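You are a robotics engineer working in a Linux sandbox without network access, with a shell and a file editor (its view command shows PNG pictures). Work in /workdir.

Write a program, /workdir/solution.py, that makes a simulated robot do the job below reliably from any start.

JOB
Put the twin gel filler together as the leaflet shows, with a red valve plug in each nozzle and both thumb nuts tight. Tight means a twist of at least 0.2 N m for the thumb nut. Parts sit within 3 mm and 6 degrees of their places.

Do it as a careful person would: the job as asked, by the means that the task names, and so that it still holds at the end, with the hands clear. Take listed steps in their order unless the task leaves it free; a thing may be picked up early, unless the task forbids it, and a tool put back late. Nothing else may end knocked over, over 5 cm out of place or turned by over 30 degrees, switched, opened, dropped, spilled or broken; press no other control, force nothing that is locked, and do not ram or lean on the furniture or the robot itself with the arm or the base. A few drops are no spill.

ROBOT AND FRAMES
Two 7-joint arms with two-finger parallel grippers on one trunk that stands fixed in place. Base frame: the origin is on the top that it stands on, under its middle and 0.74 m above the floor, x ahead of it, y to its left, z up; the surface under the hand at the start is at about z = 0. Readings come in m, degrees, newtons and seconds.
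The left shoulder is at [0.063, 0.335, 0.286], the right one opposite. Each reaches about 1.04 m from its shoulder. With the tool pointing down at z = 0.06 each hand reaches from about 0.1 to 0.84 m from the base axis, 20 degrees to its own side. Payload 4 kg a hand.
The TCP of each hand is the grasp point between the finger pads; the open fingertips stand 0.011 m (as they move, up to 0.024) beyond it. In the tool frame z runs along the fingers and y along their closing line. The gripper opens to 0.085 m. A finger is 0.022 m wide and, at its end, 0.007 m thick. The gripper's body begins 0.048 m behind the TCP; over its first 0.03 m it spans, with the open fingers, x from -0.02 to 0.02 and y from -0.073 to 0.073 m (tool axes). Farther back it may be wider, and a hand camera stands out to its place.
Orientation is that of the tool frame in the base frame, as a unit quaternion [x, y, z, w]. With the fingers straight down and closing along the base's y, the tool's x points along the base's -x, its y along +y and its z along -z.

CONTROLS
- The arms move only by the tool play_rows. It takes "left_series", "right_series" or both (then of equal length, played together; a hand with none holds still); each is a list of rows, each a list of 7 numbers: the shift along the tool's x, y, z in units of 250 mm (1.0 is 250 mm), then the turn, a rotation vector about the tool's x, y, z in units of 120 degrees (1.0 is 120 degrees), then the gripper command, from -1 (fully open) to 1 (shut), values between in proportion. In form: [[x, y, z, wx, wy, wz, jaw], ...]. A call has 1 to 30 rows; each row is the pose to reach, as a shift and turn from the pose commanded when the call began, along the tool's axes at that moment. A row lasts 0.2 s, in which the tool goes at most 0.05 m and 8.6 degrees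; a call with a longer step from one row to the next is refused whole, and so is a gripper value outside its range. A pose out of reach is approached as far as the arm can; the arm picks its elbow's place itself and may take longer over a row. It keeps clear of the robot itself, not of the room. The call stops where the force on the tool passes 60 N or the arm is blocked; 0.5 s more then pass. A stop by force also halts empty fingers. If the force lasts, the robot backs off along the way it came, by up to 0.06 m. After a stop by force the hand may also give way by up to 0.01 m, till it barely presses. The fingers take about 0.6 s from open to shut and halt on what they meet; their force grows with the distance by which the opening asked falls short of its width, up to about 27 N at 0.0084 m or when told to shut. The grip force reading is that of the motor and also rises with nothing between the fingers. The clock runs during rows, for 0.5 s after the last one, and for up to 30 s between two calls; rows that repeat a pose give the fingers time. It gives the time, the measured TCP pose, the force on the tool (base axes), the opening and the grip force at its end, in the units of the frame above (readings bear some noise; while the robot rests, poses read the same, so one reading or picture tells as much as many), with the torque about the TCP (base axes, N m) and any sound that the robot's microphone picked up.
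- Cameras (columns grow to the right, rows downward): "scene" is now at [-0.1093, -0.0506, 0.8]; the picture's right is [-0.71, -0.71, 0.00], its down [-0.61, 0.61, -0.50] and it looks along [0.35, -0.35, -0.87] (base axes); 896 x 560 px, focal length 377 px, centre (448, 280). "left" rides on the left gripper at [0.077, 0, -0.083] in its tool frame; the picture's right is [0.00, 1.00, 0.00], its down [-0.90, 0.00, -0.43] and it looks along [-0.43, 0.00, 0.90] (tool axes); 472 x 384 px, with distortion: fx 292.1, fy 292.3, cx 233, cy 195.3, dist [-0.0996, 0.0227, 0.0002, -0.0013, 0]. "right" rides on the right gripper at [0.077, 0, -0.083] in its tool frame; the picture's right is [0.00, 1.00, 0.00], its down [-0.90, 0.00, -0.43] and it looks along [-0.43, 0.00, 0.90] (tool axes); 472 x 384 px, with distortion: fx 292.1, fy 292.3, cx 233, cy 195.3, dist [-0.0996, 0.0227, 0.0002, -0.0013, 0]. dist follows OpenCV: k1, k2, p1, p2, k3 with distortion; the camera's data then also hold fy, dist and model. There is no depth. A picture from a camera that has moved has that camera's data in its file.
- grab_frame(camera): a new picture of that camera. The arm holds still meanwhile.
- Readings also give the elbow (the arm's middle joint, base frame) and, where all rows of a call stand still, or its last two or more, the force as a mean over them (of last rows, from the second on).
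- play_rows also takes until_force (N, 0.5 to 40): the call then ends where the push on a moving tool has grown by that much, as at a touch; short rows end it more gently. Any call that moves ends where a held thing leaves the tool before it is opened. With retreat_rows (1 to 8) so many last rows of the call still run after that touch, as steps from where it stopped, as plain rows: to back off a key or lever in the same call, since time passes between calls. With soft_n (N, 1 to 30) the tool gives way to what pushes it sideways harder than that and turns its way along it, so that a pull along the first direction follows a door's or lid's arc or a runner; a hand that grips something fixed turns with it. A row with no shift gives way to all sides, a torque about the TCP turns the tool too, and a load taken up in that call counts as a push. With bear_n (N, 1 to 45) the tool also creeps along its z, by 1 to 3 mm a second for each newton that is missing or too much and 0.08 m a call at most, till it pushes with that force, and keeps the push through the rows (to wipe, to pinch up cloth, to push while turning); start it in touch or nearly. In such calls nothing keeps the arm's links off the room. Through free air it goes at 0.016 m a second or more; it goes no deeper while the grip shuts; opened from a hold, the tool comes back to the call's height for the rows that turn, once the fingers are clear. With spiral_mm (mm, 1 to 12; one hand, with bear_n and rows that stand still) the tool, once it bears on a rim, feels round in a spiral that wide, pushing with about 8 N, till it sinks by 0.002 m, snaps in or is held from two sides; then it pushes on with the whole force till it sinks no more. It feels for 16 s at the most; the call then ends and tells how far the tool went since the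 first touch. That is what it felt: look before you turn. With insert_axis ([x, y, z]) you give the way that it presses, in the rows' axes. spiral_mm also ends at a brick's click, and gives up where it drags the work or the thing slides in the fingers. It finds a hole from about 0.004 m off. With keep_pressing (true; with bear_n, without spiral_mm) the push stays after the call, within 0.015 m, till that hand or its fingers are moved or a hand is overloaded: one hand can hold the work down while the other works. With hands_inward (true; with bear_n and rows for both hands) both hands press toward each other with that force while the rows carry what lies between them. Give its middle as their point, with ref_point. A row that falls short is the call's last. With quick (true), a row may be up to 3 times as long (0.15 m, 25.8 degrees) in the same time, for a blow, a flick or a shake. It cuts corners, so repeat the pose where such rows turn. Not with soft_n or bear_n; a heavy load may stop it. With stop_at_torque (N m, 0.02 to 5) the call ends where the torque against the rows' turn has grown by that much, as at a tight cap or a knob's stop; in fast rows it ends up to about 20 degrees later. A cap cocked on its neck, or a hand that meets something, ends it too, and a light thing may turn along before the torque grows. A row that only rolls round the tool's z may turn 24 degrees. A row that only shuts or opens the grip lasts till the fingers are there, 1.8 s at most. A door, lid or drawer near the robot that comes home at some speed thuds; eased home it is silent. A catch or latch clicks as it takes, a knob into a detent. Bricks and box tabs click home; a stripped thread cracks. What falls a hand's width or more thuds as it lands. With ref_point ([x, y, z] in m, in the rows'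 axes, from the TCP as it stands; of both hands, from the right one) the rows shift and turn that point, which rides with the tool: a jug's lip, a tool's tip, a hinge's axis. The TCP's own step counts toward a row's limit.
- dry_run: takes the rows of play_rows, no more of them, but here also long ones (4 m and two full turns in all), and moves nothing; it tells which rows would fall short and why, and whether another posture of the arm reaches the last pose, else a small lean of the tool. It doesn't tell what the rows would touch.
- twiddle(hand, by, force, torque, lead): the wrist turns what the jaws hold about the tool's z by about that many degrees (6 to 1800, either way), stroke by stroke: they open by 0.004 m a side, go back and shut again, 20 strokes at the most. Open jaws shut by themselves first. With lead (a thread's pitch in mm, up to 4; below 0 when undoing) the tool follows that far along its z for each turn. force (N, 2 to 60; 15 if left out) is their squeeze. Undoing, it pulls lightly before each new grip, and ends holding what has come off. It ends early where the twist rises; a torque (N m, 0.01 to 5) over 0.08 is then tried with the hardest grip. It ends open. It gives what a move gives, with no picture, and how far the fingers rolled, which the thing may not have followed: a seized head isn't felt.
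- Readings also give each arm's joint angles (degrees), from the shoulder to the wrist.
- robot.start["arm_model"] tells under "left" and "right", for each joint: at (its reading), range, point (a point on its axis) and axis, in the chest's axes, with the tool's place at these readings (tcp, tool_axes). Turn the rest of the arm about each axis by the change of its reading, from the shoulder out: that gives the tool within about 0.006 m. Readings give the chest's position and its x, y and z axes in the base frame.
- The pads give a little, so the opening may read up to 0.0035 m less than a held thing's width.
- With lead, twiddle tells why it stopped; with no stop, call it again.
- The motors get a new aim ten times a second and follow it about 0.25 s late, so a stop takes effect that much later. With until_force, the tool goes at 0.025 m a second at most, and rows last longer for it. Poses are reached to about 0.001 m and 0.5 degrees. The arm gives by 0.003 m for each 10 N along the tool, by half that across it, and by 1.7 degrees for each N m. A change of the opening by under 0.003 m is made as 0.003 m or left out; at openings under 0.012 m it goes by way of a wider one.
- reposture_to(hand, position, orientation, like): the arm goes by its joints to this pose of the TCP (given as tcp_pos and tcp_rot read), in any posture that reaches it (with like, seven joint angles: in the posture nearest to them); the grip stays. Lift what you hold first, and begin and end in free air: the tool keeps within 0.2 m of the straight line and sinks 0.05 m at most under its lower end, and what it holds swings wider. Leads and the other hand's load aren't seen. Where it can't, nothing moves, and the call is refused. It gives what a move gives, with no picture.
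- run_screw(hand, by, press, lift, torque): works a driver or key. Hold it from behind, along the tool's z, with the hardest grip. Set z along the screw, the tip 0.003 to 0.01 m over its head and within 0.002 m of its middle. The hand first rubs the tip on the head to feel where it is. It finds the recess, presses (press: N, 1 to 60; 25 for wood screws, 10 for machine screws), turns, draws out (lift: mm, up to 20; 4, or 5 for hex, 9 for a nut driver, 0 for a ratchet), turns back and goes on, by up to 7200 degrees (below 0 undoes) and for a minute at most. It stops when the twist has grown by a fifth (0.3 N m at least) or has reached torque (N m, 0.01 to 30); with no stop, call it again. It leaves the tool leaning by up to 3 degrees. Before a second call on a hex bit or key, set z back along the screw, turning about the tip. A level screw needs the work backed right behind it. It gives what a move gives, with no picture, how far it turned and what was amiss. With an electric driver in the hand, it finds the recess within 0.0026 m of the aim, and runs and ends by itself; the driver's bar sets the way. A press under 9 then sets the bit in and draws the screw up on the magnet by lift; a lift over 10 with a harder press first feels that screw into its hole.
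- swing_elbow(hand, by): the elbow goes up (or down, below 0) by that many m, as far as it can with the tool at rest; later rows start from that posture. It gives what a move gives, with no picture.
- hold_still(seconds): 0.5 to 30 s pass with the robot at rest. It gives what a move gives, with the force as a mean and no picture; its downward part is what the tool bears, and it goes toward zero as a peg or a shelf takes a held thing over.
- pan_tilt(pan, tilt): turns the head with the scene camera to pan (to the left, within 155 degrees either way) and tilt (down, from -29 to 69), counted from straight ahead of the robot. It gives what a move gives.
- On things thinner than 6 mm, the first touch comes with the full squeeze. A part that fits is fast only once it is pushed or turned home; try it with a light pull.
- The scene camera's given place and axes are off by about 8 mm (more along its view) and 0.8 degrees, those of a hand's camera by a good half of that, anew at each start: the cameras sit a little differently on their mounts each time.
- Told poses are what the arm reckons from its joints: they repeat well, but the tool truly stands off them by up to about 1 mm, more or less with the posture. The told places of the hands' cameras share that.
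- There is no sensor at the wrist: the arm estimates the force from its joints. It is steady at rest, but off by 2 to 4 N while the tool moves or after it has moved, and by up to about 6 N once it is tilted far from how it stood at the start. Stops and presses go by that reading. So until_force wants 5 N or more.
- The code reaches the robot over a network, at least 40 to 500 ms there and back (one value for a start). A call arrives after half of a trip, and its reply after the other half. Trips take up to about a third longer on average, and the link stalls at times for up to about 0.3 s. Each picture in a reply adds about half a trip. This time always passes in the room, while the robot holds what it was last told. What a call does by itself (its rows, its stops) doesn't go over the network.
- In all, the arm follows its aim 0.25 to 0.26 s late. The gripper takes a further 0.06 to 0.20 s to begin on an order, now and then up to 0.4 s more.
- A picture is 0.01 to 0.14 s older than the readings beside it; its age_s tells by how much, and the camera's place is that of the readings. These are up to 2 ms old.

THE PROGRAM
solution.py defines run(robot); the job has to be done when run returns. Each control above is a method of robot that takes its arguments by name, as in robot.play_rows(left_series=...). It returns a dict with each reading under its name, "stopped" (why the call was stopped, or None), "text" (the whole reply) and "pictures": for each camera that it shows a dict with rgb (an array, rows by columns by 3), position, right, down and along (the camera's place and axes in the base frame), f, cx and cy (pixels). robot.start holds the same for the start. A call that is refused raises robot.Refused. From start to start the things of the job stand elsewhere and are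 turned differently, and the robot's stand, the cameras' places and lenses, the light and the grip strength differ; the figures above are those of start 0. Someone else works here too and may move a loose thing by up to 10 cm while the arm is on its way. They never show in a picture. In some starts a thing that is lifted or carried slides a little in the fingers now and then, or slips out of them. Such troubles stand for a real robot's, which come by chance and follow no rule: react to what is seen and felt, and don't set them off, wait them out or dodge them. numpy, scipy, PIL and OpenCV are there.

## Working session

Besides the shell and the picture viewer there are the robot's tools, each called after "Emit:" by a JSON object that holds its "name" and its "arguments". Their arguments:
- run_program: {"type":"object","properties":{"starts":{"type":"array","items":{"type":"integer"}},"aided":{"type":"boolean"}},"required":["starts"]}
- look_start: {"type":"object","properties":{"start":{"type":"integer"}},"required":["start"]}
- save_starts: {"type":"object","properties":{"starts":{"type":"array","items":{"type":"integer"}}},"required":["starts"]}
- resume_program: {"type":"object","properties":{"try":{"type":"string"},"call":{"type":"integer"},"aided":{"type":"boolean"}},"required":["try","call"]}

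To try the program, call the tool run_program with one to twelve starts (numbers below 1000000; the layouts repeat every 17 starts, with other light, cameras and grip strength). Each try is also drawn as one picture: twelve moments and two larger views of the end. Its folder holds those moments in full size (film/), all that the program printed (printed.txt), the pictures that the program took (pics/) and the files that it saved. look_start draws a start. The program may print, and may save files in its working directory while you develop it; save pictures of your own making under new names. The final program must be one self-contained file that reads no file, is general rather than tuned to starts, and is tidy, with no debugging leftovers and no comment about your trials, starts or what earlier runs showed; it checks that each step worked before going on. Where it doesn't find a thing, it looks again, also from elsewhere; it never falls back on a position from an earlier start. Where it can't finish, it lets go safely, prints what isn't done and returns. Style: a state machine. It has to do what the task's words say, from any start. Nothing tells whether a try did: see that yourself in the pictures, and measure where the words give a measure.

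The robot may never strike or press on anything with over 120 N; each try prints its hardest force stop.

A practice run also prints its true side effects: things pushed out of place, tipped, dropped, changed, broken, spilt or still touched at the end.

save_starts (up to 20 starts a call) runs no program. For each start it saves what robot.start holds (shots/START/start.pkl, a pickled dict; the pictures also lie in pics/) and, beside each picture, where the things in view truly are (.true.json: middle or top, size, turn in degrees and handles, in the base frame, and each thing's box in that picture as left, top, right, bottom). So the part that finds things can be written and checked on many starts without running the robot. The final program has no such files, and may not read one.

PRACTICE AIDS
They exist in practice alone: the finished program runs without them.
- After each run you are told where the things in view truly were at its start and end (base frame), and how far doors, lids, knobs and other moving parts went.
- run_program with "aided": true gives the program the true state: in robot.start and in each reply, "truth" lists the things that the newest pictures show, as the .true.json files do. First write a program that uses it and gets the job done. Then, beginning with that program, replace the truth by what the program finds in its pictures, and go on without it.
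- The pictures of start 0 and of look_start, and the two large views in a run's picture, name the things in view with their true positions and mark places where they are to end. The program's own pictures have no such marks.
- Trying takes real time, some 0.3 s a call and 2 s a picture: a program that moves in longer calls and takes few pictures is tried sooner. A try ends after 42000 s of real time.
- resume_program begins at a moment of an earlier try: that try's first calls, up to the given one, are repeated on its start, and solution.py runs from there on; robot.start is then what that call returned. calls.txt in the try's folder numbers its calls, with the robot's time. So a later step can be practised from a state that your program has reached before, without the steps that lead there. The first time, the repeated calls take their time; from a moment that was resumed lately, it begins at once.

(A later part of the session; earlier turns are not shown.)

```bash
cd /workdir && cat src/40_finding.py
```

```text
# ---------------------------------------------------------------- finding things

SILVER = [((0.022, 0.14), (-0.1, 0.1), (-0.3, 1)), ((-0.15, 0.15), (-0.15, 0.15), (0.35, 2))]
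COLOURS = {       # ranges of a view's three hues
    "wood": [((0.12, 0.45), (0.22, 0.8), (-0.9, 0.5))],
    "board": [((-0.25, 0.12), (-0.15, 0.16), (-0.6, 0.6))],
    "leaflet": [((0.02, 0.16), (-0.05, 0.16), (-0.35, 1))],
    "base": SILVER,
    "pan": [((0.4, 0.85), (-0.1, 0.17), (-0.8, 0.8)), ((0.12, 0.6), (-0.15, 0.09), (0.1, 1))],
    "nozzle plate": SILVER,
    "nozzle": SILVER,
    "plug": [((0.7, 1.6), (-0.1, 0.38), (-1.6, 0.6))],
    "barrel": [((-0.22, -0.035), (-0.16, 0.06), (-0.8, 0.1)), ((-0.05, 0.17), (0.05, 0.23), (-0.7, -0.08)),
               ((-0.1, -0.005), (0, 0.1), (-0.7, -0.15))],
    "piston": [((-0.1, 0.25), (-0.15, 0.17), (-3, -0.6))],
    "clamp plate": [((-3, -0.45), (-0.5, 0.3), (-2, 1))],
    "nut": [((-0.1, 0.55), (0.52, 2), (-2, 1)), ((-0.15, 0.12), (0.14, 0.6), (0.15, 1))],
    "bar": [((0.29, 0.55), (0.12, 0.36), (-1.4, -0.1))],
}
RESTS = {         # the tilts at which a part can lie on a level top
    "nozzle": (0, 180, 55, 90, 123), "plug": (0, 180, 90, 70), "barrel": (0, 90),
    "piston": (0, 100), "nut": (0, 90), "bar": (0, 90),
}
ROUND = {"nozzle", "plug", "barrel", "piston", "nut"}


def band(values, low, high, soft):
    return np.clip(np.minimum(values - low, high - values) / (2 * soft) + 0.5, 0, 1)


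def colour(view, name):
    """For each pixel, how well it has the colour of that thing, 0 to 1."""
    if name not in view.maps:
        view.maps[name] = np.maximum.reduce([
            np.minimum.reduce([band(view.hues[..., k], *limits[k], soft) for k, soft in enumerate((0.02, 0.02, 0.05))])
            for limits in COLOURS[name]]).astype(np.float32)
    return view.maps[name]


def silhouette(view, bodies):
    """A mask of the pixels that the bodies' coloured solids cover."""
    mask = np.zeros(view.image.shape[:2], np.uint8)
    for body in bodies:
        for corners in body.shape.painted:
            corners = apply(body.T, corners)
            if ((corners - view.eye) @ view.T[:3, 2]).max() > 20:
                cv2.fillConvexPoly(mask, cv2.convexHull(np.round(view.project(corners)).astype(np.int32)), 1)
    return mask


def gather(views, points, picture):
    """The sum of a picture's values at the points over the views, and in how many each lies in the open."""
    total = count = np.zeros(points.shape[:-1])
    for view in views:
        pixels = view.project(points)
        if "open" not in view.maps:
            fingers = cv2.dilate(silhouette(view, [view.fingers] if view.fingers else []), np.ones((7, 7)))
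            view.maps["open"] = 1 - fingers.astype(np.float32)
        seen = view.inside(pixels) * sample(view.maps["open"], pixels)
        total, count = total + seen * sample(picture(view), pixels), count + seen
    return total, count


def share(views, points, picture, doubt=0.3):
    """The mean of a picture's values over each row of points; the fewer are seen, the lower."""
    total, count = gather(views, points, picture)
    return total.sum(-1) / (count.sum(-1) + doubt * points.shape[-2])


def board_pattern(yaw, cell):
    """Weights for wood, grey and teal in a picture of the board from above."""
    steps = np.arange(-440, 441, cell)
    x, y, _ = apply(turn(z=-yaw), grid(steps, 0)).transpose(2, 0, 1)
    outside = np.maximum(np.abs(x) - BOARD_HALF[0], np.abs(y) - BOARD_HALF[1])
    rim, around = band(outside, -40, 0, cell / 2), band(outside, 0, 30, cell / 2)
    cx, cy, _ = BOARD_PLACES["clamp plate"]
    plate = band(x, cx - 105, cx + 105, cell / 2) * band(y, cy - 35, cy + 35, cell / 2)
    return [(w / total.sum() / 3).astype(np.float32)
            for w, total in ((around - rim * around.sum() / rim.sum(), around), (rim, rim), (plate, plate))]


def find_board(views, cell=8.0):
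    """The board's rough pose in views that cover it, or None."""
    steps = np.arange(-1300, 1301, cell)
    layers = [share(views, grid(steps, BOARD_TOP)[:, :, None], partial(colour, name=name), 1e-3).astype(np.float32)
              for name in ("wood", "board", "clamp plate")]

    def best_at(yaw):
        score = sum(cv2.filter2D(layer, -1, weights) for layer, weights in zip(layers, board_pattern(yaw, cell)))
        row, column = np.unravel_index(score.argmax(), score.shape)
        return score.max(), steps[column], steps[row], yaw

    yaw = max(map(best_at, range(0, 360, 6)))[3]
    score, x, y, yaw = max(map(best_at, range(yaw - 4, yaw + 5)))
    return shift(x, y) @ turn(z=yaw) if score > 0.4 else None


def calibrate(views, board):
    """Fit the board, what stands in its marked places, and the camera's mount and colours to the views."""
    camera = views[0].camera
    closer = find_board(views)
    board.T = board.T if closer is None else closer
    level = (20, 20, 0, 0, 0, 2)
    bare = Body("board", board.T, board_shape())
    refine({bare: level}, views, spreads=(16, 12, 8, 6, 4, 3), camera=camera,
           image=lambda view: 300 * view.hues[..., :2])
    board.T = bare.T
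    ground = apply(board.T, [(x, y, BOARD_TOP) for x in range(-340, 341, 20) for y in range(-140, 141, 20)])
    camera.grey = np.median(np.vstack([sample(view.image, view.project(ground[view.sees(ground)])[None])[0]
                                       for view in views if view.sees(ground).any()]), axis=0)
    for view in views:
        view.maps.clear()
    placed = [Body(kind, board.T @ shift(*place)) for kind, place in BOARD_PLACES.items()]
    refine({body: level for body in (board, *placed)}, views, spreads=(5, 4, 3, 2, 2, 1.5, 1.2, 1.2), camera=camera)
    return placed


def find_leaflet(views, board):
    """The leaflet that stands behind the board, or None."""
    half = LEAFLET_HALF[0]
    rim = [(x, 6 - LEAFLET_HALF[1], 0) for x in np.linspace(5 - half, half - 5, 15)]
    rim += [(side * (half - 5), y, 0) for side in (-1, 1) for y in range(-130, 0, 25)]
    flanks = [(side * (half + 14), y, 0) for side in (-1, 1) for y in range(-140, -40, 20)]
    beside = [(x, -12, 0) for x in np.linspace(-half, half, 15)] + apply(LEAFLET_FACE, flanks).tolist()
    feet = board.T @ np.array([shift(x, y) @ turn(z=yaw) for x in range(-200, 201, 12)
                               for y in range(170, 400, 9) for yaw in range(-30, 31, 3)])
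    score = sum(share(views, spread_over(feet, points), partial(colour, name=name))
                for points, name in ((apply(LEAFLET_FACE, rim), "leaflet"), (beside, "wood")))
    leaflet = Body("leaflet", feet[score.argmax()] @ LEAFLET_FACE, margin=3)
    refine({leaflet: (15, 15, 0, 0, 0, 3)}, views, spreads=(8, 6, 4, 3, 2, 1.5))
    return leaflet if edge_match(leaflet, views) > 0.5 else None


def find_filler(views, filler, others):
    """Move the base and what it carries to where the views show them; true if they do."""
    base = filler[0]
    rim, beside = (Shape().frame(100 + out, 55 + out, z).points[::4] for out, z in ((-6, 12), (12, 0)))
    steps = range(-120, 121, 8)
    poses = base.T @ np.array([shift(x, y) @ turn(z=yaw) for x in steps for y in steps for yaw in range(-30, 31, 6)])
    score = sum(sign * share(views, spread_over(poses, points), partial(colour, name=name))
                for sign, points, name in ((1, rim, "base"), (-1, beside, "base"), (0.5, beside, "board")))
    move = poses[score.argmax()] @ inv(base.T)
    copies = tuple(Body(body.kind, move @ body.T) for body in filler)
    refine({copies: (10, 10, 0, 0, 0, 5)}, views, others, spreads=(8, 6, 4, 3, 2, 1.5, 1.2))
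    if edge_match(copies[0], views, [*copies, *others]) < 0.45:
        return False
    for body, copy in zip(filler, copies):
        body.T = copy.T
    return True


def busy(view):
    """For each pixel, whether there are edges about it, 0 to 1."""
    if "busy" not in view.maps:
        slope = norm(np.dstack([cv2.Sobel(view.image, -1, *way) for way in ((1, 0), (0, 1))]), axis=2) / 8
        view.maps["busy"] = cv2.GaussianBlur(slope ** 2 / (slope ** 2 + 25), (0, 0), 2.5)
    return view.maps["busy"]


def sightings(kind, views, known):
    """Points in space at which the views agree on a patch of the part's colour."""
    shape = SHAPES[kind]
    size = np.sort(np.ptp(shape.core, axis=0))
    heights = np.arange(3.0, 200, 3)
    alike = [body for body in known if COLOURS.get(body.kind) is COLOURS[kind]]
    drawn = [body for body in known if body.kind == "leaflet"]    # its drawings have the parts' colours
    brush = np.ones((5, 5))
    patches = {view: cv2.morphologyEx(cv2.GaussianBlur(colour(view, kind), (0, 0), 1.5), cv2.MORPH_CLOSE, brush)
               * (1 - cv2.dilate(silhouette(view, [*alike, view.fingers]), brush))
               * (1 - np.float32(0.55) * cv2.dilate(silhouette(view, drawn), brush)) for view in views}
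    ball = np.vstack([np.eye(3), -np.eye(3)]) * size[0] / 3
    found = []
    for (view, patch), level in itertools.product(patches.items(), (0.5, 0.35)):
        mask = cv2.morphologyEx((patch > level).astype(np.uint8), cv2.MORPH_OPEN, brush)
        _, _, stats, middles = cv2.connectedComponentsWithStats(mask)
        for area, middle in zip(stats[1:, 4], middles[1:]):
            ray = view.on_plane(np.tile(middle, (len(heights), 1)), heights)
            expected = size[1] * size[2] * (view.focus[0] / norm(ray - view.eye, axis=1)) ** 2
            score = share(views, ray[:, None] + ball, patches.get) - np.abs(heights - shape.core[:, 2].mean() - 4) / 900
            score[(area < 0.2 * expected) | (area > 3 * expected) | (ray[:, 2] > view.eye[2] - 60)] = 0
            for leaflet in drawn:
                score[leaflet.hides(ray, view.eye, 8)] = 0
            found.append((score.max(), ray[score.argmax()]))
    points = []
    for score, point in sorted(found, key=lambda item: -item[0]):
        if score > 0.35 and all(norm(point - other) > 0.5 * size[1] for other in points):
            points.append(point)
    return points


def looks_right(body, views, known):
    """How well the body's edges and colour agree with the views, 0 to 1."""
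    core = apply(body.T, body.shape.core)
    inside, around = [], []
    for view in views:
        seen = view.sees(core, set(known) - {body})
        inside += list(sample(colour(view, body.kind), view.project(core[seen])))
        if seen.mean() > 0.5:
            mask = silhouette(view, [body])
            rim = cv2.dilate(mask, np.ones((15, 15))) > cv2.dilate(mask, np.ones((7, 7)))
            around.append(colour(view, body.kind)[rim].mean())
    coloured = np.sum(inside) / (len(inside) + 0.2 * len(core)) - max(min(around, default=0.5) - 0.2, 0)
    faint = 1.35 if body.kind == "barrel" else 1
    return edge_match(body, views, known) * (0.3 + 0.7 * coloured) * faint


def tops_under(point, known):
    """The level tops about the point under which it can't lie, as (base frame to its body's, solid, height)."""
    tops = []
    for body in known:
        back = inv(body.T)
        for solid in body.shape.solids if tilt(body.T) < 3 else ():
            is_socket = body.kind == "board" and solid[6]
            height = SOCKET_FLOOR if is_socket else body.T[2, 3] + solid[2] + solid[5]
            away = (np.abs(apply(back, point) - solid[:3]) - solid[3:6])[:2].max()
            if height < max(point[2] + 6, 27) and away < 110:
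                tops.append((back, solid, height))
    return tops


def settled(poses, shape, tops):
    """The poses, each raised or lowered till the shape lies on the tops."""
    points = spread_over(poses, shape.hull)
    level = np.zeros(points.shape[:2])
    for back, solid, height in tops:
        offset = np.abs(apply(back, points) - solid[:3])[..., :2] / solid[3:5]
        level[(norm(offset, axis=2) if solid[6] else offset.max(2)) < 1 - (level >= height)] = height
    poses = poses.copy()
    poses[:, 2, 3] += (level - points[..., 2]).max(1)
    return poses


def slid(part):
    """Copies of a long part that lie off along its length, of which its edges tell least."""
    offsets = () if part.kind in ROUND else (-10, -5, 5, 10)
    return [Body(part.kind, part.T @ shift(x), resting=part.resting) for x in offsets]


def fit_part(kind, point, views, known):
    """The part seen about the point, in the pose that agrees best with the views."""
    shape, tops = SHAPES[kind], tops_under(point, known)
    middle = shape.core.mean(0)
    views = [view for view in views if view.inside(view.project(point), -20)]
    patches = {view: cv2.GaussianBlur(colour(view, kind), (0, 0), 2) for view in views}
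    chance = np.random.default_rng(0)

    def rated(poses):
        poses = settled(np.array(poses), shape, tops)
        score = share(views, spread_over(poses, shape.core), patches.get)
        if kind in ROUND and len(shape.stem):
            score += 0.5 * (share(views, spread_over(poses, shape.stem), busy) - 0.5)
        return score, poses

    def guesses(lying, wobble, count=1):
        tipped = turn(x=lying) @ shift(*-middle)
        scores, ring = rated([shift(*point) @ turn(z=yaw) @ tipped for yaw in range(0, 360, 8)])
        peaks = scores * (scores >= np.roll(scores, 1)) * (scores >= np.roll(scores, -1))
        for T in ring[np.argsort(-peaks)[:count]]:
            for scale in (1, 0.6, 0.35, 0.2):
                steps = chance.normal(size=(80, 6)) * (8, 8, 0, wobble, wobble, 8) * scale
                steps[0] = 0
                about = shift(*apply(T, middle))
                score, poses = rated([about @ shift(*step[:3]) @ turn(*step[3:]) @ inv(about) @ T for step in steps])
                T = poses[score.argmax()]
            yield Body(kind, T, resting=not wobble)

    def fitted(body, settle=True):
        for spreads in ((4, 3, 2), (2, 1.5, 1.2)):
            body.T = settled(body.T[None], shape, tops)[0] if settle else body.T
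            refine({body: (6, 6, 0.5, 0, 0, 8) if body.resting else (6, 6, 1, 12, 12, 12)}, views, known, spreads)
        afloat = abs(settled(body.T[None], shape, tops)[0, 2, 3] - body.T[2, 3])
        seen = sum(view.sees(apply(body.T, shape.core), known).mean() for view in views)
        body.score = looks_right(body, views, known) * min(seen / 1.5, 1) - 0.02 * max(afloat - 1.5, 0)
        return body

    def best(bodies):
        return max(bodies, key=lambda body: body.score + 0.06 * body.resting)

    upright = fitted(*guesses(0, 0))
    part = best([upright, fitted(Body(kind, upright.T)), fitted(*guesses(15, 8))])
    if part.score < 0.68 and kind in RESTS:
        lying = [body for angle in RESTS[kind][1:] for body in guesses(angle, 0, 3 if kind == "piston" else 1)]
        for body in [*lying, *guesses(70, 10, kind in ROUND)]:
            part = best([part, fitted(body), fitted(Body(kind, body.T))])
    sight = np.mean([view.eye for view in views], axis=0) - part.middle
    rivals = [Body(kind, shift(*up * sight / sight[2]) @ part.T, resting=part.resting)
              for up in (-BOARD_TOP, BOARD_TOP)]
    if kind in ("nozzle", "plug", "piston"):
        widest = shift(z=shape.solids[shape.solids[:, 3].argmax(), 2])
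        rivals.append(Body(kind, part.T @ widest @ turn(x=180) @ inv(widest)))
    part = best([part, *(fitted(rival, settle=False) for rival in rivals)])
    part = best([part, *(fitted(rival, settle=False) for rival in slid(part))])
    if part.resting:
        part.T = settled(part.T[None], shape, tops)[0]
    part.margin = 2.5
    return part


def find_parts(kind, count, views, known):
    """Up to that many parts of a kind, other than the known things."""
    parts = []
    for point in sightings(kind, views, known)[:count + 5]:
        if all(norm(point - part.middle) > 20 for part in parts if part.score > 0.5):
            parts.append(fit_part(kind, point, views, known))
    solid = [body for body in known if body.kind != "board" or kind not in SOCKETS]
    found = []
    for part in sorted(parts, key=lambda part: -part.score):
        apart = all(norm(part.middle - other.middle) > 14 for other in found)
        if part.score > 0.26 and apart and clearance(part.T, part.shape.balls, [*solid, *found])[0] > -8:
            found.append(part)
    return found[:count]


def fit_closely(part, view, others):
    """A copy of the part where a view from near by shows it. A flat view tells little about how far off it is."""
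    sight = part.middle - view.eye
    unsure = 0 if part.resting else 1
    shifts = (0.4, 3, 0.7) if angle_between(sight, -UP) > 55 else (3, 3, 0.5 * unsure)
    copies = [Body(part.kind, part.T), *slid(part)]
    for copy in copies:
        refine({copy: (*shifts, 1.5 * unsure, 1.5 * unsure, 3)}, [view], others, axes=turn(z=heading(sight))[:3, :3])
    return max(copies, key=lambda copy: edge_match(copy, [view], others) - 0.001 * norm(copy.middle - part.middle))


def leeway(load, opening):
    """How far a part, posed in the tool frame, can slide before it leaves the fingers."""
    return fingertip(opening) - apply(load.T, load.shape.hull)[:, 2].min()


def fit_held(part, view, opening):
    """A part in the fingers as the view shows it: it may have slid or swung between the pads."""
    tool = view.fingers.T
    pads = tool @ shift(z=15)

    def fitted(x, z, swung):
        body = Body(part.kind, pads @ shift(x, 0, z) @ turn(y=swung) @ inv(pads) @ part.T)
        refine({body: (1.5, 0.7, 1, 1, 3, 0.7)}, [view], axes=tool[:3, :3])
        body.score = edge_match(body, [view])
        unlikely = 0.025 * abs(x) + 0.012 * min(abs(z), 14) + 0.3 * abs(swung) / min(part.shape.radius, 60)
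        return body.score - unlikely, body

    slides = [0, -4, 4, 8, *np.arange(12, leeway(Body(part.kind, inv(tool) @ part.T), opening) - 3, 4)]
    starts = itertools.product((0, -4, 4), slides, (0, -8, 8, -16, 16, -25, 25))
    return max(itertools.starmap(fitted, starts), key=lambda fit: fit[0])[1]


def pixels_apart(body, T, view):
    """How far the body's edges move in the view if it goes to that pose."""
    points, pixels, normals = visible_edges(view, body, ())
    moved = dot(view.project(apply(T @ inv(body.T), points)) - pixels, normals)
    return np.sqrt(np.mean(moved ** 2)) if len(points) else np.inf
```

```bash
cd /workdir && cat src/60_planner.py src/65_grasps.py
```

```text
# ---------------------------------------------------------------- ways

TABLE = Body("table", np.eye(4), Shape().block(2000, 2000, -100, 0))


class Planner:
    """Finds poses and ways for one arm among the things that are known to stand about."""

    def __init__(self, arm):
        self.arm = arm
        x, y, _ = arm.shoulder
        trunk = [Body("trunk", shift(*place), Shape().rod(62, 0, top))
                 for place, top in (((x, y), 350), ((x, -y), 350), ((-100, 0), 800))]
        self.fixed = [TABLE, *trunk]
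        self.filler = []                  # the base, and the parts on it in the order of fitting
        self.loose = []
        self.load = None                  # the held part, with its pose in the tool frame
        self.shunned = []                 # tool poses to which the arm didn't get

    @property
    def things(self):
        return self.fixed + self.filler + self.loose

    @property
    def sag(self):
        """How much more room a tall load needs under it, since it may slide in the fingers."""
        return max(leeway(self.load, self.arm.opening) - 22, 0)

    def room(self, poses, opening=None, ignore=()):
        """The least clearance of the arm and its load at each pose; with an opening given, of the empty arm."""
        poses = np.asarray(poses).reshape(-1, 4, 4)
        things = [thing for thing in self.things if thing not in ignore]
        balls = gripper_balls(self.arm.opening if opening is None else opening)
        if self.load and opening is None:
            carried = self.load.shape.balls
            carried = np.column_stack([apply(self.load.T, carried[:, :3]), carried[:, 3]])
            balls = np.vstack([balls, carried, carried + (0, 0, self.sag, 0)])
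        tall = [thing for thing in things if thing.kind not in ("trunk", "table", "wall")]
        return np.minimum(clearance(poses, balls, things), least_gap(self.arm.links(poses), 65, tall))

    def rate(self, ways, opening, least, ignore=()):
        """How good each way (a row of tool poses) is; minus infinity where it is blocked or out of reach."""
        lean = angle_between(ways[:, 0, :3, 2], -UP)
        ease = self.arm.ease(ways).reshape(len(ways), -1).min(1)
        score = np.where((lean < 62) & (ease > 2), np.minimum(ease, 14) - 0.1 * lean, -np.inf)
        for T in self.shunned:
            near = norm(ways[:, :, :3, 3] - T[:3, 3], axis=2).min(1) < 70
            score -= 12 * (near & (norm(rotation_vector(inv(T) @ ways[:, 0]), axis=1) < 25))
        for poses in ways.transpose(1, 0, 2, 3):
            free = np.isfinite(score)
            if free.any():
                room = self.room(poses[free], opening, ignore)
                score[free] += np.where(room > least, 0.6 * np.minimum(room, 12) + np.minimum(room, 4), -np.inf)
        return score

    def hub(self, azimuth, reach, height):
        """A pose that is easy for all joints."""
        return shift(*self.arm.shoulder[:2], height) @ turn(z=azimuth) @ shift(reach) @ downward(180)

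    def _corners(self, start, goal):
        """Lists of corner poses that may lead to the goal, the plainest first."""
        def at_height(T, z):
            return shift(z=max(z - T[2, 3], 0)) @ T

        heights = np.arange(min(start[2, 3], goal[2, 3]) + 30, 420, 30)
        yield [goal]
        for z in heights:
            yield [at_height(start, z), at_height(goal, z), goal]
        azimuths = [heading(T[:3, 3] - self.arm.shoulder) for T in (start, goal)]
        middle = azimuths[0] + wrap(azimuths[1] - azimuths[0]) / 2
        for z, reach, aside in itertools.product((260, 340), (400, 300, 500), (0, 25, -25)):
            hub = self.hub(middle + aside, reach, z)
            for lift, drop in itertools.product((0, z - 100, z), repeat=2):
                yield [at_height(start, lift), hub, at_height(goal, drop), goal]

    def route(self, goal, margin):
        """Poses that lead to the goal within the joints' limits and, away from the ends, that far from everything."""
        ends = np.array([self.arm.T, goal])
        least_ease = min(1, self.arm.ease(ends).min() - 0.2)
        end_room = self.room(ends)
        for corners in self._corners(*ends):
            for long_way in (False, True) if len(corners) < 4 else (False,):
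                poses, fine = [], []
                for k, (a, b) in enumerate(zip([ends[0], *corners], corners)):
                    last = k == len(corners) - 1
                    if last or not np.allclose(a, b):
                        round_about = long_way and k == len(corners) // 2
                        poses += glide(a, b, 40, round_about) + [b] * (not last)
                        fine += glide(a, b, 12, round_about)
                fine = np.array(fine)
                if self.arm.ease(fine).min() >= least_ease:
                    away = norm(fine[:, None, :2, 3] - ends[:, :2, 3], axis=2)
                    if (self.room(fine) > np.minimum((end_room + 0.2 * away).min(1) - 1, margin)).all():
                        return poses
        return None

    def follow(self, goal):
        """Go to the pose by a free way; true if the tool came there."""
        for _ in range(3):
            poses = self.route(goal, 22) or self.route(goal, 8)
            if not poses:
                return False
            arrived = self.arm.play(poses)
            self.arm.T = self.arm.reading
            if arrived or self.arm.reply["stopped"]:
                return arrived
        return False

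    def travel(self, goal):
        """Go to the pose, and set the arm right high up if it turns over; true if the tool came there."""
        arm = self.arm
        for _ in range(2):
            if arm.turning_over:
                self.follow(self.hub(heading(arm.T[:3, 3] - arm.shoulder), 400, 360))
                if arm.T[2, 3] > 300:
                    arm.straighten()
            arrived = self.follow(goal)
            if arm.reply["stopped"] or not arm.turning_over:
                break
        if not (arrived or arm.reply["stopped"]):
            self.shunned.append(goal)
        return arrived

    def viewpoints(self, target, distance, yaw):
        """Free poses from which the hand's camera sees the target, those that look toward yaw first."""
        choices = sorted(itertools.product(range(-165, 181, 15), (-15, 0, 15, 30, 45), (1, 1.25, 1.6)),
                         key=lambda c: abs(c[0]) + 2 * abs(c[1]) + 150 * c[2])
        for aside, lean, stretch in choices:
            axes = downward(yaw + aside, lean)
            T = shift(*(target - apply(axes @ CAMERA_MOUNT, (0, 0, stretch * distance)))) @ axes
            if self.arm.ease(T)[0] > 3 and self.room(T)[0] > 22:
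                eye = (T @ CAMERA_MOUNT)[:3, 3]
                blind = np.array([target + unit(eye - target) * 45])
                if not any(thing.hides(blind, eye)[0] for thing in self.things):
                    yield T

    def look_at(self, sights, distance):
        """A view for each target and yaw to which a way leads."""
        views = []
        for target, yaw in sights:
            if any(map(self.travel, itertools.islice(self.viewpoints(target, distance, yaw), 4))):
                views.append(self.arm.look())
        return views

    def look_round(self, target, distance, turned=0):
        """Views of the target from three sides."""
        inward = heading(self.arm.shoulder - target) + turned
        side = np.copysign(85, wrap(yaw_and_lean(self.arm.T)[0] - inward))
        return self.look_at([(target, inward + k * side) for k in (1, 0, -1)], distance)


# ---------------------------------------------------------------- grasps

HOLDS = {         # where the pads can take a part, the best first: its width, the point, how far the tips pass it
    "pan": [(2.5, (0, y, 12), depth) for depth in (6, 1.5) for y in (-27.75, 27.75)],
    "nozzle plate": [(50, (0, 0, 4), 4), (50, (0, 0, 4), 2)],
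    "nozzle": [(42, (0, 0, 31), 3.5), (42, (0, 0, 32), 2)],
    "plug": [(16, (0, 0, 16), 2.5), (7.5, (0, 0, 4), 3)],
    "barrel": [(40, (0, 0, 44), 10), (40, (0, 0, 32), 6)],
    "piston": [(8, (0, 0, 62), 10), (8, (0, 0, 40), 5)],
    "clamp plate": [(50, (0, 0, 4), 3), (50, (0, 0, 4), 2)],
    "nut": [(25.5, (0, 0, 8), 4), (25.5, (0, 0, 7), 2)],
    "bar": [(22, (0, 0, 8), 5), (22, (0, 0, 8), 3)],
}
REVERSIBLE = {"nozzle plate", "barrel", "clamp plate", "nut", "bar"}
HOVER = 70        # how far back from a grasp the hand stops to look


@dataclass
class Grasp:
    T: np.ndarray                         # the tool's pose in the part's frame
    width: float
    lean: float                           # between the tool's axis and the part's
    cost: float

    @property
    def loose(self):
        """The opening that lets the part go."""
        return max(self.width + 8, 14)


@dataclass
class Place:
    """Where a part is to go: poses that will do, in the frame of what carries it, and the straight way down."""
    on: Body
    poses: np.ndarray
    lead: float


@dataclass
class Task:
    """How a part is to be taken, and where to."""
    part: Body
    T: np.ndarray                         # of the part's poses that look alike, the one to which the grasp refers
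    grasp: Grasp
    opening: float
    score: float
    place: Place = None


@cache
def grasps(kind):
    """The grasps in which only the pads touch the part."""
    found = []
    for rank, (width, point, depth) in enumerate(HOLDS[kind]):
        for lean in range(-175, 181, 5) if kind in ROUND else range(-30, 31, 10):
            for aside in (0, -4, 4, -7, 7) if kind in ROUND and abs(lean) > 20 else (0,):
                T = shift(*point) @ downward(0, lean) @ shift(aside, 0, depth - fingertip(width))
                if clearance(T, gripper_balls(width + 3), [Body(kind, np.eye(4))])[0] > 0.7:
                    found.append(Grasp(T, width, abs(lean), 4 * rank + 0.25 * abs(lean) + 0.4 * abs(aside)))
    return found


def spins(kind, T):
    """The poses about its own axis in which a part looks the same."""
    return T @ np.array([turn(z=yaw) for yaw in range(0, 360, 15 if kind in ROUND else 180)])


def alike(part):
    """All poses in which the part looks the same."""
    T = part.T @ turn(z=heading(part.T[2])) if part.kind in ROUND else part.T
    flipped = [T @ shift(z=part.shape.height) @ turn(y=180)] if part.kind in REVERSIBLE else []
    return np.concatenate([spins(part.kind, each) for each in (T, *flipped)])


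def ways_to_take(plan, part, choice):
    """For each of the grasps that can be used on the part where it lies, the best way to use it."""
    poses = alike(part)
    tools = (poses[None] @ np.array([grasp.T for grasp in choice])[:, None]).reshape(-1, 4, 4)
    ways = np.stack([tools @ shift(z=-back) for back in (0, 22, 45, HOVER)] + [shift(z=40) @ tools], 1)
    widths = np.repeat([grasp.width for grasp in choice], len(poses))
    level = (np.abs(tools[:, 2, 1]) < 0.55) & (tools[:, 2, 2] < -0.45)
    best = {}
    for width, (spare, cost) in itertools.product(np.unique(widths), ((16, 0), (9, 6))):
        index = np.flatnonzero(level & (widths == width))
        if len(index):
            score = plan.rate(ways[index], width + spare, 1.3) - cost
            index, score = index[np.isfinite(score)], score[np.isfinite(score)]
            shut = plan.room(tools[index], width, [part]) > 1.3
            for k, value in zip(index[shut], score[shut]):
                which, variant = divmod(k, len(poses))
                task = Task(part, poses[variant], choice[which], width + spare, value - choice[which].cost)
                best[which] = max(best.get(which, task), task, key=lambda task: task.score)
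    return sorted(best.values(), key=lambda task: -task.score)


def rate_place(plan, place, tool, opening, part=None, least=0.5):
    """How good each of the place's poses is for a part that is held with the tool at that pose in its frame."""
    tools = place.on.T @ place.poses @ tool
    ways = [shift(z=up) @ tools for up in (0, place.lead / 2 + 3, place.lead + 25)] + [tools @ shift(z=-45)]
    return plan.rate(np.stack(ways, 1), opening, least, [part])


def best_task(plan, tasks, place):
    """Of the ways to take a part, the best that also serves to put it in the place, or None."""
    served = []
    for task in tasks:
        score = rate_place(plan, place, task.grasp.T, task.grasp.loose, task.part).max()
        if np.isfinite(score):
            served.append(Task(task.part, task.T, task.grasp, task.opening, task.score + score, place))
    return max(served, key=lambda task: task.score, default=None)


def space_about(plan, board, poses, part):
    """How much room a hand has about the poses, apart from the part."""
    others = [Body("fittings", board.T), *(thing for thing in plan.things if thing not in (TABLE, board, part))]
    return clearance(poses, np.array([(0, 0, 15, 45), (0, 0, 70, 45), (0, 0, 140, 55)]), others)


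def free_spots(plan, board, near, part=None):
    """A few points of the board's top, in its frame, with room about them and easy to reach."""
    spots = np.array([(x, y, BOARD_TOP) for x in range(-300, 321, 20) for y in range(-100, 121, 20)], float)
    poses = board.T @ np.array([shift(*spot) for spot in spots])
    reach = norm(poses[:, :2, 3] - plan.arm.shoulder[:2], axis=1)
    score = np.minimum(space_about(plan, board, poses, part), 25)
    score -= 0.2 * np.maximum(np.abs(reach - 470) - 90, 0) + 0.02 * norm(poses[:, :3, 3] - near, axis=1)
    chosen = []
    for spot in spots[np.argsort(-score)]:
        if len(chosen) < 4 and all(norm(spot - other) > 50 for other in chosen):
            chosen.append(spot)
    return chosen


def room_to_stand_up(plan, poses, part):
    """For each pose of the lying part, whether a hand can come at it slantwise from its top."""
    tools = np.array([shift(*apply(T, part.shape.middle) + 30 * UP) @ downward(heading(-T[:3, 2]), 50) for T in poses])
    return np.isfinite(plan.rate(np.stack([tools, tools @ shift(z=-HOVER)], 1), 40, 8, [part]))


def rests(plan, board, part):
    """Places on the board where the part can wait for a better grasp: upright, else on its side across the arm."""
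    kind, shape = part.kind, part.shape
    spots = free_spots(plan, board, part.middle, part)
    if kind in SOCKETS:
        others = [other for other in plan.loose if other is not part]
        empty = [T for T in (shift(x, y, SOCKET_FLOOR) for x, y in SOCKETS[kind])
                 if clearance(board.T @ T, shape.balls, others)[0] > 3 and norm((board.T @ T - part.T)[:3, 3]) > 5]
        if empty:
            yield Place(board, np.concatenate([spins(kind, T) for T in empty]), SOCKET_DEPTH[kind])
    yield Place(board, np.array([shift(*spot) @ turn(z=yaw) for spot in spots for yaw in range(0, 360, 15)]), 2)
    if kind in ROUND and tilt(part.T) > 50:
        shoulder, lift = apply(inv(board.T), plan.arm.shoulder), shift(z=shape.hull[:, 0].max() + 1)
        across = [shift(*spot) @ turn(z=heading(spot - shoulder) + yaw) for spot in spots for yaw in (-90, -60, 60, 90)
                  if norm(apply(board.T, spot) - part.middle) > 25]
        lying = [turn(y=90) @ turn(z=spin) @ shift(*-shape.middle) for spin in (0, 180)]
        poses = np.array([lift @ A @ B for A in across for B in lying])
        handy = room_to_stand_up(plan, board.T @ poses, part)
        yield from (Place(board, poses[some], 2) for some in (handy, ~handy) if some.any())


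def openings(plan, board, part):
    """The directions in which the part can slide, each with how far it should and what room that gains."""
    def beyond_board(points):
        return np.maximum((np.abs(apply(inv(board.T), points)[..., :2]) - BOARD_HALF + 20).max(-1), 0)

    others = [thing for thing in plan.things if thing is not part]
    foot = np.array([*part.middle[:2], apply(part.T, part.shape.hull)[:, 2].min()])
    lifted, lengths = shift(z=2) @ part.T, np.arange(10, 161, 10)
    least = min(clearance(lifted, part.shape.balls, others)[0], 1) - 0.5 - 0.06 * lengths
    for yaw in heading(part.T[:3, 0]) + np.arange(0, 360, 15):
        moves = np.array([shift(*length * turn(z=yaw)[:3, 0]) for length in lengths])
        free = clearance(moves @ lifted, part.shape.balls, others) > least
        free &= beyond_board(foot + moves[:, :3, 3]) < beyond_board(foot) + 5
        ends = moves @ shift(*foot)
        too_far = np.maximum(norm(ends[:, :2, 3] - plan.arm.shoulder[:2], axis=1) - 660, 0)
        gain = np.minimum(space_about(plan, board, ends, part), 10) - 0.5 * too_far - 0.05 * lengths
        gain[~np.logical_and.accumulate(free) | (lengths < 30)] = -np.inf
        if np.isfinite(gain.max()):
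            yield shift(*foot) @ turn(z=yaw), lengths[gain.argmax()], gain.max()


def pushes(plan, board, part):
    """Where the fingertips can begin a push along their pose's x, with its length and its merit."""
    on_edge = part.kind not in ROUND and 45 < tilt(part.T) < 135
    sheet = np.array([(x, 0, z) for x in range(-110, 111, 2) for z in range(1, 110, 2)])
    for frame, length, gain in openings(plan, board, part):
        width = apply(inv(frame) @ part.T, part.shape.hull)[:, 1].max()
        for aside in np.array([0, 0.45, -0.45, 0.85, -0.85][:1 if width < 25 else 5]) * width:
            x, _, z = sheet[part.shape.distance(apply(inv(part.T) @ frame @ shift(y=aside), sheet)) < 1.5].T
            heights = np.arange(3, z.max(initial=0) - 1, 3)
            for height in heights[::-1][2:5] if on_edge else heights[:8]:
                for behind in (18, 11):
                    start = frame @ shift(x[z > height - 3].min() - behind, aside, height)
                    tips = np.array([(ahead, 0, 7, 7) for ahead in range(0, length, 8)])
                    if clearance(start, tips, set(plan.things) - {part})[0] > 1:
                        yield start, length + behind - 8, gain - 0.08 * abs(aside) - 0.1 * (height - behind)


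def way_to_shove(plan, board, part):
    """The tool's first pose and the straight way in which the shut fingers push the part into the open, or None."""
    for start, length, _ in sorted(pushes(plan, board, part), key=lambda push: -push[2])[:400]:
        tools = np.array([start @ shift(z=abs(lean) / 6) @ downward(facing, lean) @ shift(z=-fingertip(0))
                          for facing in range(0, 360, 30) for lean in (0, 20, -20, 40, -40)])
        way = length * start[:3, 0]
        score = plan.rate(np.stack([shift(z=up) @ tools for up in (0, 15, 30, 50)], 1), 0, 1)
        if np.isfinite(score.max()):
            score += plan.rate(np.stack([shift(*t * way) @ tools for t in np.linspace(0.1, 1, 8)], 1), 0, 1, [part])
        if np.isfinite(score.max()):
            return tools[score.argmax()], way
    return None
```

```bash
cd /workdir && sed -n 1,320p src/70_job.py
```

```text
# ---------------------------------------------------------------- the job

@dataclass
class Step:
    """A part and its place, as the leaflet shows it."""
    kind: str
    x: float                              # along the base, from its middle
    z: float                              # over the base's foot
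    lead: float                           # the straight way down into the place
    centred_on: str = "base"
    lean: float = 30                      # the most that the grasp may lean
    aside: float = 0                      # how far to the side the camera sees past the part
    entered: float = 4                    # how far short of the place a light push may end
    push: float = 0                       # the force that takes it further in the grip


def pair(kind, x, *arguments, **options):
    return [Step(kind, side * x, *arguments, **options) for side in (-1, 1)]


STEPS = [
    Step("pan", 0, 12, 6, entered=2.2),
    Step("nozzle plate", 0, 72, 96, aside=65),
    *pair("nozzle", BORE_X, 54, 26, "nozzle plate"),
    *pair("plug", BORE_X, 83, 12, "nozzle", lean=15, entered=15, push=45),
    *pair("barrel", BORE_X, 88, 15, "nozzle"),
    *pair("piston", BORE_X, 95, 49, "barrel", lean=25, entered=46.5, push=30),
    Step("clamp plate", 0, 144, 46, aside=65),
    *pair("nut", POST_X, 152, 16, lean=0, entered=11),
    Step("bar", 0, 178, 12, "piston", aside=30, entered=8, push=15),
]
MOUTHS = {        # the points of a part at which the next one enters
    "nozzle plate": [(-BORE_X, 0, 8), (BORE_X, 0, 8)],
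    "nozzle": [(0, 0, 41)],
    "barrel": [(0, 0, 56)],
    "piston": [(0, 0, 95)],
}
SURVEY = [        # points of the board and the directions from which to look at them
    (-260, 110, 180), (-260, -80, 0), (-30, -80, 180), (-30, 120, 90),
    (190, 120, 180), (190, -80, 0), (380, -80, 0), (380, 110, 0),
]
OUTSKIRTS = [     # the same for the bench's top round the board
    (460, -80, 0), (460, 120, 0), (300, 240, 90), (150, 240, 90), (0, 240, 90),
    (-150, 240, 90), (-300, 240, 90), (-420, 120, 180), (-420, -80, 180),
]
# Where loose parts, the base and the leaflet may stand before they have been seen, in the board's frame:
ABOUT_BOARD = Shape().block(520, 260, 0, 105, opaque=False)
ABOUT_BASE = Shape().block(130, 70, BOARD_TOP, BOARD_TOP + POST_TOP, *BOARD_PLACES["base"][:2], opaque=False)
BEHIND_BOARD = Shape().block(330, 200, 0, 268, y=440, opaque=False)
# The wall behind the bench, and the bench's far corner, where other things stand:
WALL = Shape().block(1500, 50, 0, 1200, y=615, opaque=False)
CORNER = Shape().block(130, 100, 0, 300, x=-430, y=490, opaque=False)
PITCH = 1.25
TIGHT = 0.21      # N m
CLEAR = 245       # the TCP's height at which the fingers are above the filler
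TOUCH = 7         # N
STROKE = 150      # the wrist's turn on a nut; more would swing the elbow low
PATIENCE = 32     # setbacks in one step


class Job:
    """The state machine: each state is a method that does one thing, checks it and returns the next state."""

    def __init__(self, robot):
        self.robot = robot
        self.arm = self.plan = self.board = None
        self.done = 0                     # steps
        self.setbacks = self.searches = 0    # in the present step
        self.task = None
        self.which = 0                    # of the poses of the task's place
        self.misses = 0                   # of that place
        self.as_seen = None               # the held part's pose in the tool frame by the last picture alone
        self.sought = None                # the point about which to look for parts
        self.hemmed_in = None             # a part that no grasp reaches
        self.inspected = set()            # parts that were found from near by
        self.doubted = np.zeros(3)        # where a part looked wrong from above; found there again, it is trusted
        self.last_views = []              # what the next search may use
        self.clamp_top = 0.0              # as the fingertips felt it

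    def run(self):
        state = self.find_bench
        while state:
            try:
                state = state()
            except (self.robot.Refused, ValueError) as error:
                print(f"Can't go on: {error}")
                state = None if state == self.give_up else self.give_up
        if self.done < len(STEPS):
            print("Not done:", ", ".join(step.kind for step in STEPS[self.done:]))

    # ------------------------------------------------------------ what the states share

    @property
    def step(self):
        return STEPS[self.done]

    @property
    def base(self):
        return self.plan.filler[0]

    @property
    def held(self):
        return Body(self.plan.load.kind, self.arm.T @ self.plan.load.T)

    @property
    def final(self):
        """Whether the task takes the part to its place in the filler."""
        return self.task.place.on is self.base

    def retry(self, reason, state):
        """The state that deals with a setback, unless there have been too many."""
        self.setbacks += 1
        print(f"{self.step.kind}: {reason}")
        return state if self.setbacks < PATIENCE else self.give_up

    def lost(self, reason, part):
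        """Forget the part, and look for it about where it was."""
        if part in self.plan.loose:
            self.plan.loose.remove(part)
        self.sought = np.array([*part.middle[:2], 25])
        return self.retry(reason, self.search)

    def hold_failed(self, reason):
        """The state that follows when carrying went wrong."""
        self.arm.grip(0)
        if self.arm.opening > 1.2:
            return self.retry(reason, self.set_aside)
        part, self.plan.load = self.held, None
        return self.lost("it slipped out of the fingers", part)

    def take_stock(self, views):
        """Bring the list of loose parts up to date with the views."""
        plan = self.plan
        for part in list(plan.loose):
            if sum(view.sees(apply(part.T, part.shape.core), set(plan.things) - {part}).mean() for view in views) > 1.5:
                copy = Body(part.kind, part.T)
                refine({copy: (2, 2, 0.5, 0, 0, 1)}, views, set(plan.things) - {part})
                if looks_right(copy, views, set(plan.things) - {part}) < 0.2:
                    plan.loose.remove(part)
        for kind in ("clamp plate", "pan", "bar", "nut", "plug", "nozzle plate", "nozzle", "piston", "barrel"):
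            missing = sum(step.kind == kind for step in STEPS) - sum(thing.kind == kind for thing in plan.things)
            if missing > 0:
                plan.loose += find_parts(kind, missing, views, plan.things)

    def look_carefully(self, look):
        """The views that look() takes while the hand stays above any loose part, known or not."""
        self.arm.rise(160)
        self.plan.fixed.append(Body("unseen", self.board.T, ABOUT_BOARD))
        views = look()
        self.plan.fixed.pop()
        return views

    def look_over(self, places):
        """Views of those places, which are given in the board's frame."""
        sights = [(apply(self.board.T, (x, y, 0)), heading(self.board.T[:3, 0]) + yaw) for x, y, yaw in places]
        return self.look_carefully(partial(self.plan.look_at, sights, 350))

    def seat(self):
        """The present step's place in the base's frame, centred on what truly takes the part."""
        step = self.step
        mouths = [point for part in self.plan.filler if part.kind == step.centred_on
                  for point in apply(inv(self.base.T) @ part.T, MOUTHS.get(part.kind, np.zeros((0, 3))))
                  if abs(point[0] - step.x) < 40]
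        x, y, _ = np.mean(mouths, axis=0) if mouths else (step.x, 0, 0)
        yaw = wrap(2 * heading(mouths[1] - mouths[0])) / 2 if len(mouths) == 2 else 0
        return shift(x, y, step.z) @ turn(z=yaw)

    def final_place(self):
        return Place(self.base, spins(self.step.kind, self.seat()), self.step.lead)

    def goal(self):
        place = self.final_place() if self.final else self.task.place
        return place.on.T @ place.poses[self.which]

    def aim(self, height):
        """The tool's pose that puts the held part so far over its goal."""
        return shift(z=height) @ self.goal() @ inv(self.plan.load.T)

    def gap(self):
        """How far the held part is above its goal."""
        return (self.arm.reading @ self.plan.load.T)[2, 3] - self.goal()[2, 3]

    def choose_pose(self):
        """Pick the place's pose that suits the way the part is held; true if there is one."""
        place, tool = self.task.place, inv(self.plan.load.T)
        turning = [norm(rotation_vector(inv(self.arm.T) @ place.on.T @ T @ tool)) for T in place.poses]
        score = rate_place(self.plan, place, tool, self.task.grasp.loose, least=-1.5) - 0.02 * np.array(turning)
        self.which = score.argmax()
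        return np.isfinite(score.max())

    def take_load(self, part):
        """Measure how the part that was just gripped lies in the fingers."""
        arm, grasp = self.arm, self.task.grasp
        view = arm.look()
        off = inv(arm.T) @ part.T @ grasp.T
        held = Body(part.kind, arm.T @ shift(off[0, 3], 0, off[2, 3]) @ turn(y=rotation_vector(off)[1]) @ inv(grasp.T))
        unsure = 0 if part.resting else 1
        refine({held: (1, 0.5, 0.5 * unsure, 0, 1.5 * unsure, 0.5)}, [view], axes=arm.T[:3, :3])
        seen = fit_held(held, view, arm.opening)
        if seen.score > edge_match(held, [view]) + 0.3:
            held = seen
        self.plan.loose.remove(part)
        self.plan.load = Body(part.kind, inv(arm.T) @ held.T)
        self.as_seen = inv(arm.T) @ seen.T

    def see_load(self, view):
        """See how the part lies in the fingers now; by how many degrees it has swung, or None if it isn't there."""
        arm, load = self.arm, self.plan.load
        seen = fit_held(Body(load.kind, arm.T @ self.as_seen), view, arm.opening)
        if not arm.holds(self.task.grasp.width) or seen.score < 0.25:
            return None
        if pixels_apart(seen, arm.T @ self.as_seen, view) < 1.5:
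            return 0
        before, self.as_seen = load.T, inv(arm.T) @ seen.T
        load.T = self.as_seen
        return angle_between(before[:3, 2], load.T[:3, 2])

    def see_place(self, view, slack):
        """Measure where the place is; true if it is in the view as expected."""
        plan = self.plan
        others = [*plan.things, self.held]
        group = tuple(plan.filler) if self.final else (self.board,)
        refine({group: (slack, slack, 0, 0, 0, slack / 4)}, [view], others)
        if not self.final:
            return True
        mates = [part for part in plan.filler[1:] if part.kind == self.step.centred_on]
        if mates:
            refine({part: (slack / 3, slack / 3, 0, 0, 0, 0) for part in mates}, [view], others, spreads=(2, 1.5, 1.2))
        return max(edge_match(part, [view], others) for part in plan.filler) > 0.35

    def tool_over(self, T, opening, part):
        """The best pose of the upright tool with its fingertips at T, or None."""
        tools = np.array([T @ downward(yaw) @ shift(z=-fingertip(opening)) for yaw in range(0, 360, 15)])
        score = self.plan.rate(np.stack([shift(z=up) @ tools for up in (1, 15, 35)], 1), opening, 0, [part])
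        score -= 0.03 * norm(rotation_vector(inv(self.arm.T) @ tools), axis=1)
        return tools[score.argmax()] if np.isfinite(score.max()) else None

    def feel(self, part, opening, force=0, point=None):
        """Touch the part's top, or that point of it, and press on it; how far it is above where it belongs, or None."""
        arm, step = self.arm, STEPS[self.plan.filler.index(part) - 1]
        point = point or (0, 0, part.shape.height)
        x, y, z = apply(part.T, point)
        home = self.base.T[2, 3] + step.z
        tool = self.tool_over(shift(x, y, home + point[2]), opening, part)
        if tool is None:
            return None
        above = max(z - home - point[2], 0) + 8
        arm.rise(tool[2, 3] + above + 10)
        arm.grip(opening)
        if not (self.plan.travel(shift(z=above + 10) @ tool) and arm.move(shift(z=above) @ tool)):
            return None
        touched = not arm.lower(above + 7, TOUCH)
        if touched and force:
            arm.bear(force)
        arm.look()
        height = arm.T[2, 3] - tool[2, 3]
        arm.back_off(25)
        part.T[2, 3] = home + height
        return height if touched else None

    # ------------------------------------------------------------ states: finding

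    def find_bench(self):
        """Find the board with the head's camera, and choose the arm."""
        robot = self.robot
        T = find_board([View(robot.start["pictures"]["scene"], Camera())])
        for pan, down in itertools.product((0, -45, 45, -90, 90), (60, 45)):
            if T is None:
                robot.pan_tilt(pan=pan, tilt=down)
                T = find_board([View(robot.grab_frame(camera="scene")["pictures"]["scene"], Camera())])
        if T is None:
            print("The board is nowhere to be seen.")
            return None
        self.board = Body("board", T)
        arms = Arm(robot, "left"), Arm(robot, "right")
        self.arm, idle = sorted(arms, key=lambda arm: norm(arm.shoulder - T[:3, 3]))
        self.plan = Planner(self.arm)
        self.plan.fixed += [Body("wall", T, WALL), Body("unseen", T, CORNER)]
        by_the_wall = apply(inv(T), idle.shoulder)[1] > 0
        idle.park(heading(-T[:3, 0 if by_the_wall else 1]))
        self.arm.rise(320)
        return self.survey

    def survey(self):
        """Look over the board, set the hand's camera right by it, and find everything."""
        plan, board = self.plan, self.board
        plan.fixed += [Body("unseen", board.T, shape) for shape in (ABOUT_BASE, BEHIND_BOARD)]
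        views = self.look_over(SURVEY)
        del plan.fixed[-2:]
        base, *plates = calibrate(views, board) if len(views) > 4 else (None,)
        if not base or edge_match(board, views, [base, *plates]) < 0.5:
            self.setbacks += 4
            return self.retry("the board wasn't made out", self.survey)
        plan.fixed += [board, find_leaflet(views, board) or Body("unseen", board.T, BEHIND_BOARD)]
        plan.filler = [base]
        plan.loose = [plate for plate in plates if edge_match(plate, views, [base]) > 0.5]
        for plate in plan.loose:
            plate.resting, plate.score, plate.margin = True, 1, 1
        found = edge_match(base, views) > 0.55 or find_filler(views, plan.filler, plan.fixed)
        self.take_stock(views)
        return self.choose if found else self.retry("the base wasn't found", self.find_base)

    def search(self):
        """Look from several sides where a part should be; if it isn't there, and now and then, over the whole bench."""
        plan, views = self.plan, self.last_views
        known, self.last_views = set(plan.loose), []
        self.searches += 1
        self.arm.grip(40)
        for distance in (240, 380) if self.searches % 4 else ():
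            look = partial(plan.look_round, self.sought, distance, (0, 30, -30)[self.setbacks % 3])
            self.take_stock(views + self.look_carefully(look))
            found = [part for part in plan.loose if part not in known and part.kind == self.step.kind]
            if found:
                self.inspected.update(part for part in found if norm(part.middle - self.sought) < 60)
                return self.choose
        self.take_stock(self.look_over(SURVEY + OUTSKIRTS))
        return self.choose

    def find_base(self):
        """Look again for the filler, which isn't where it was."""
```

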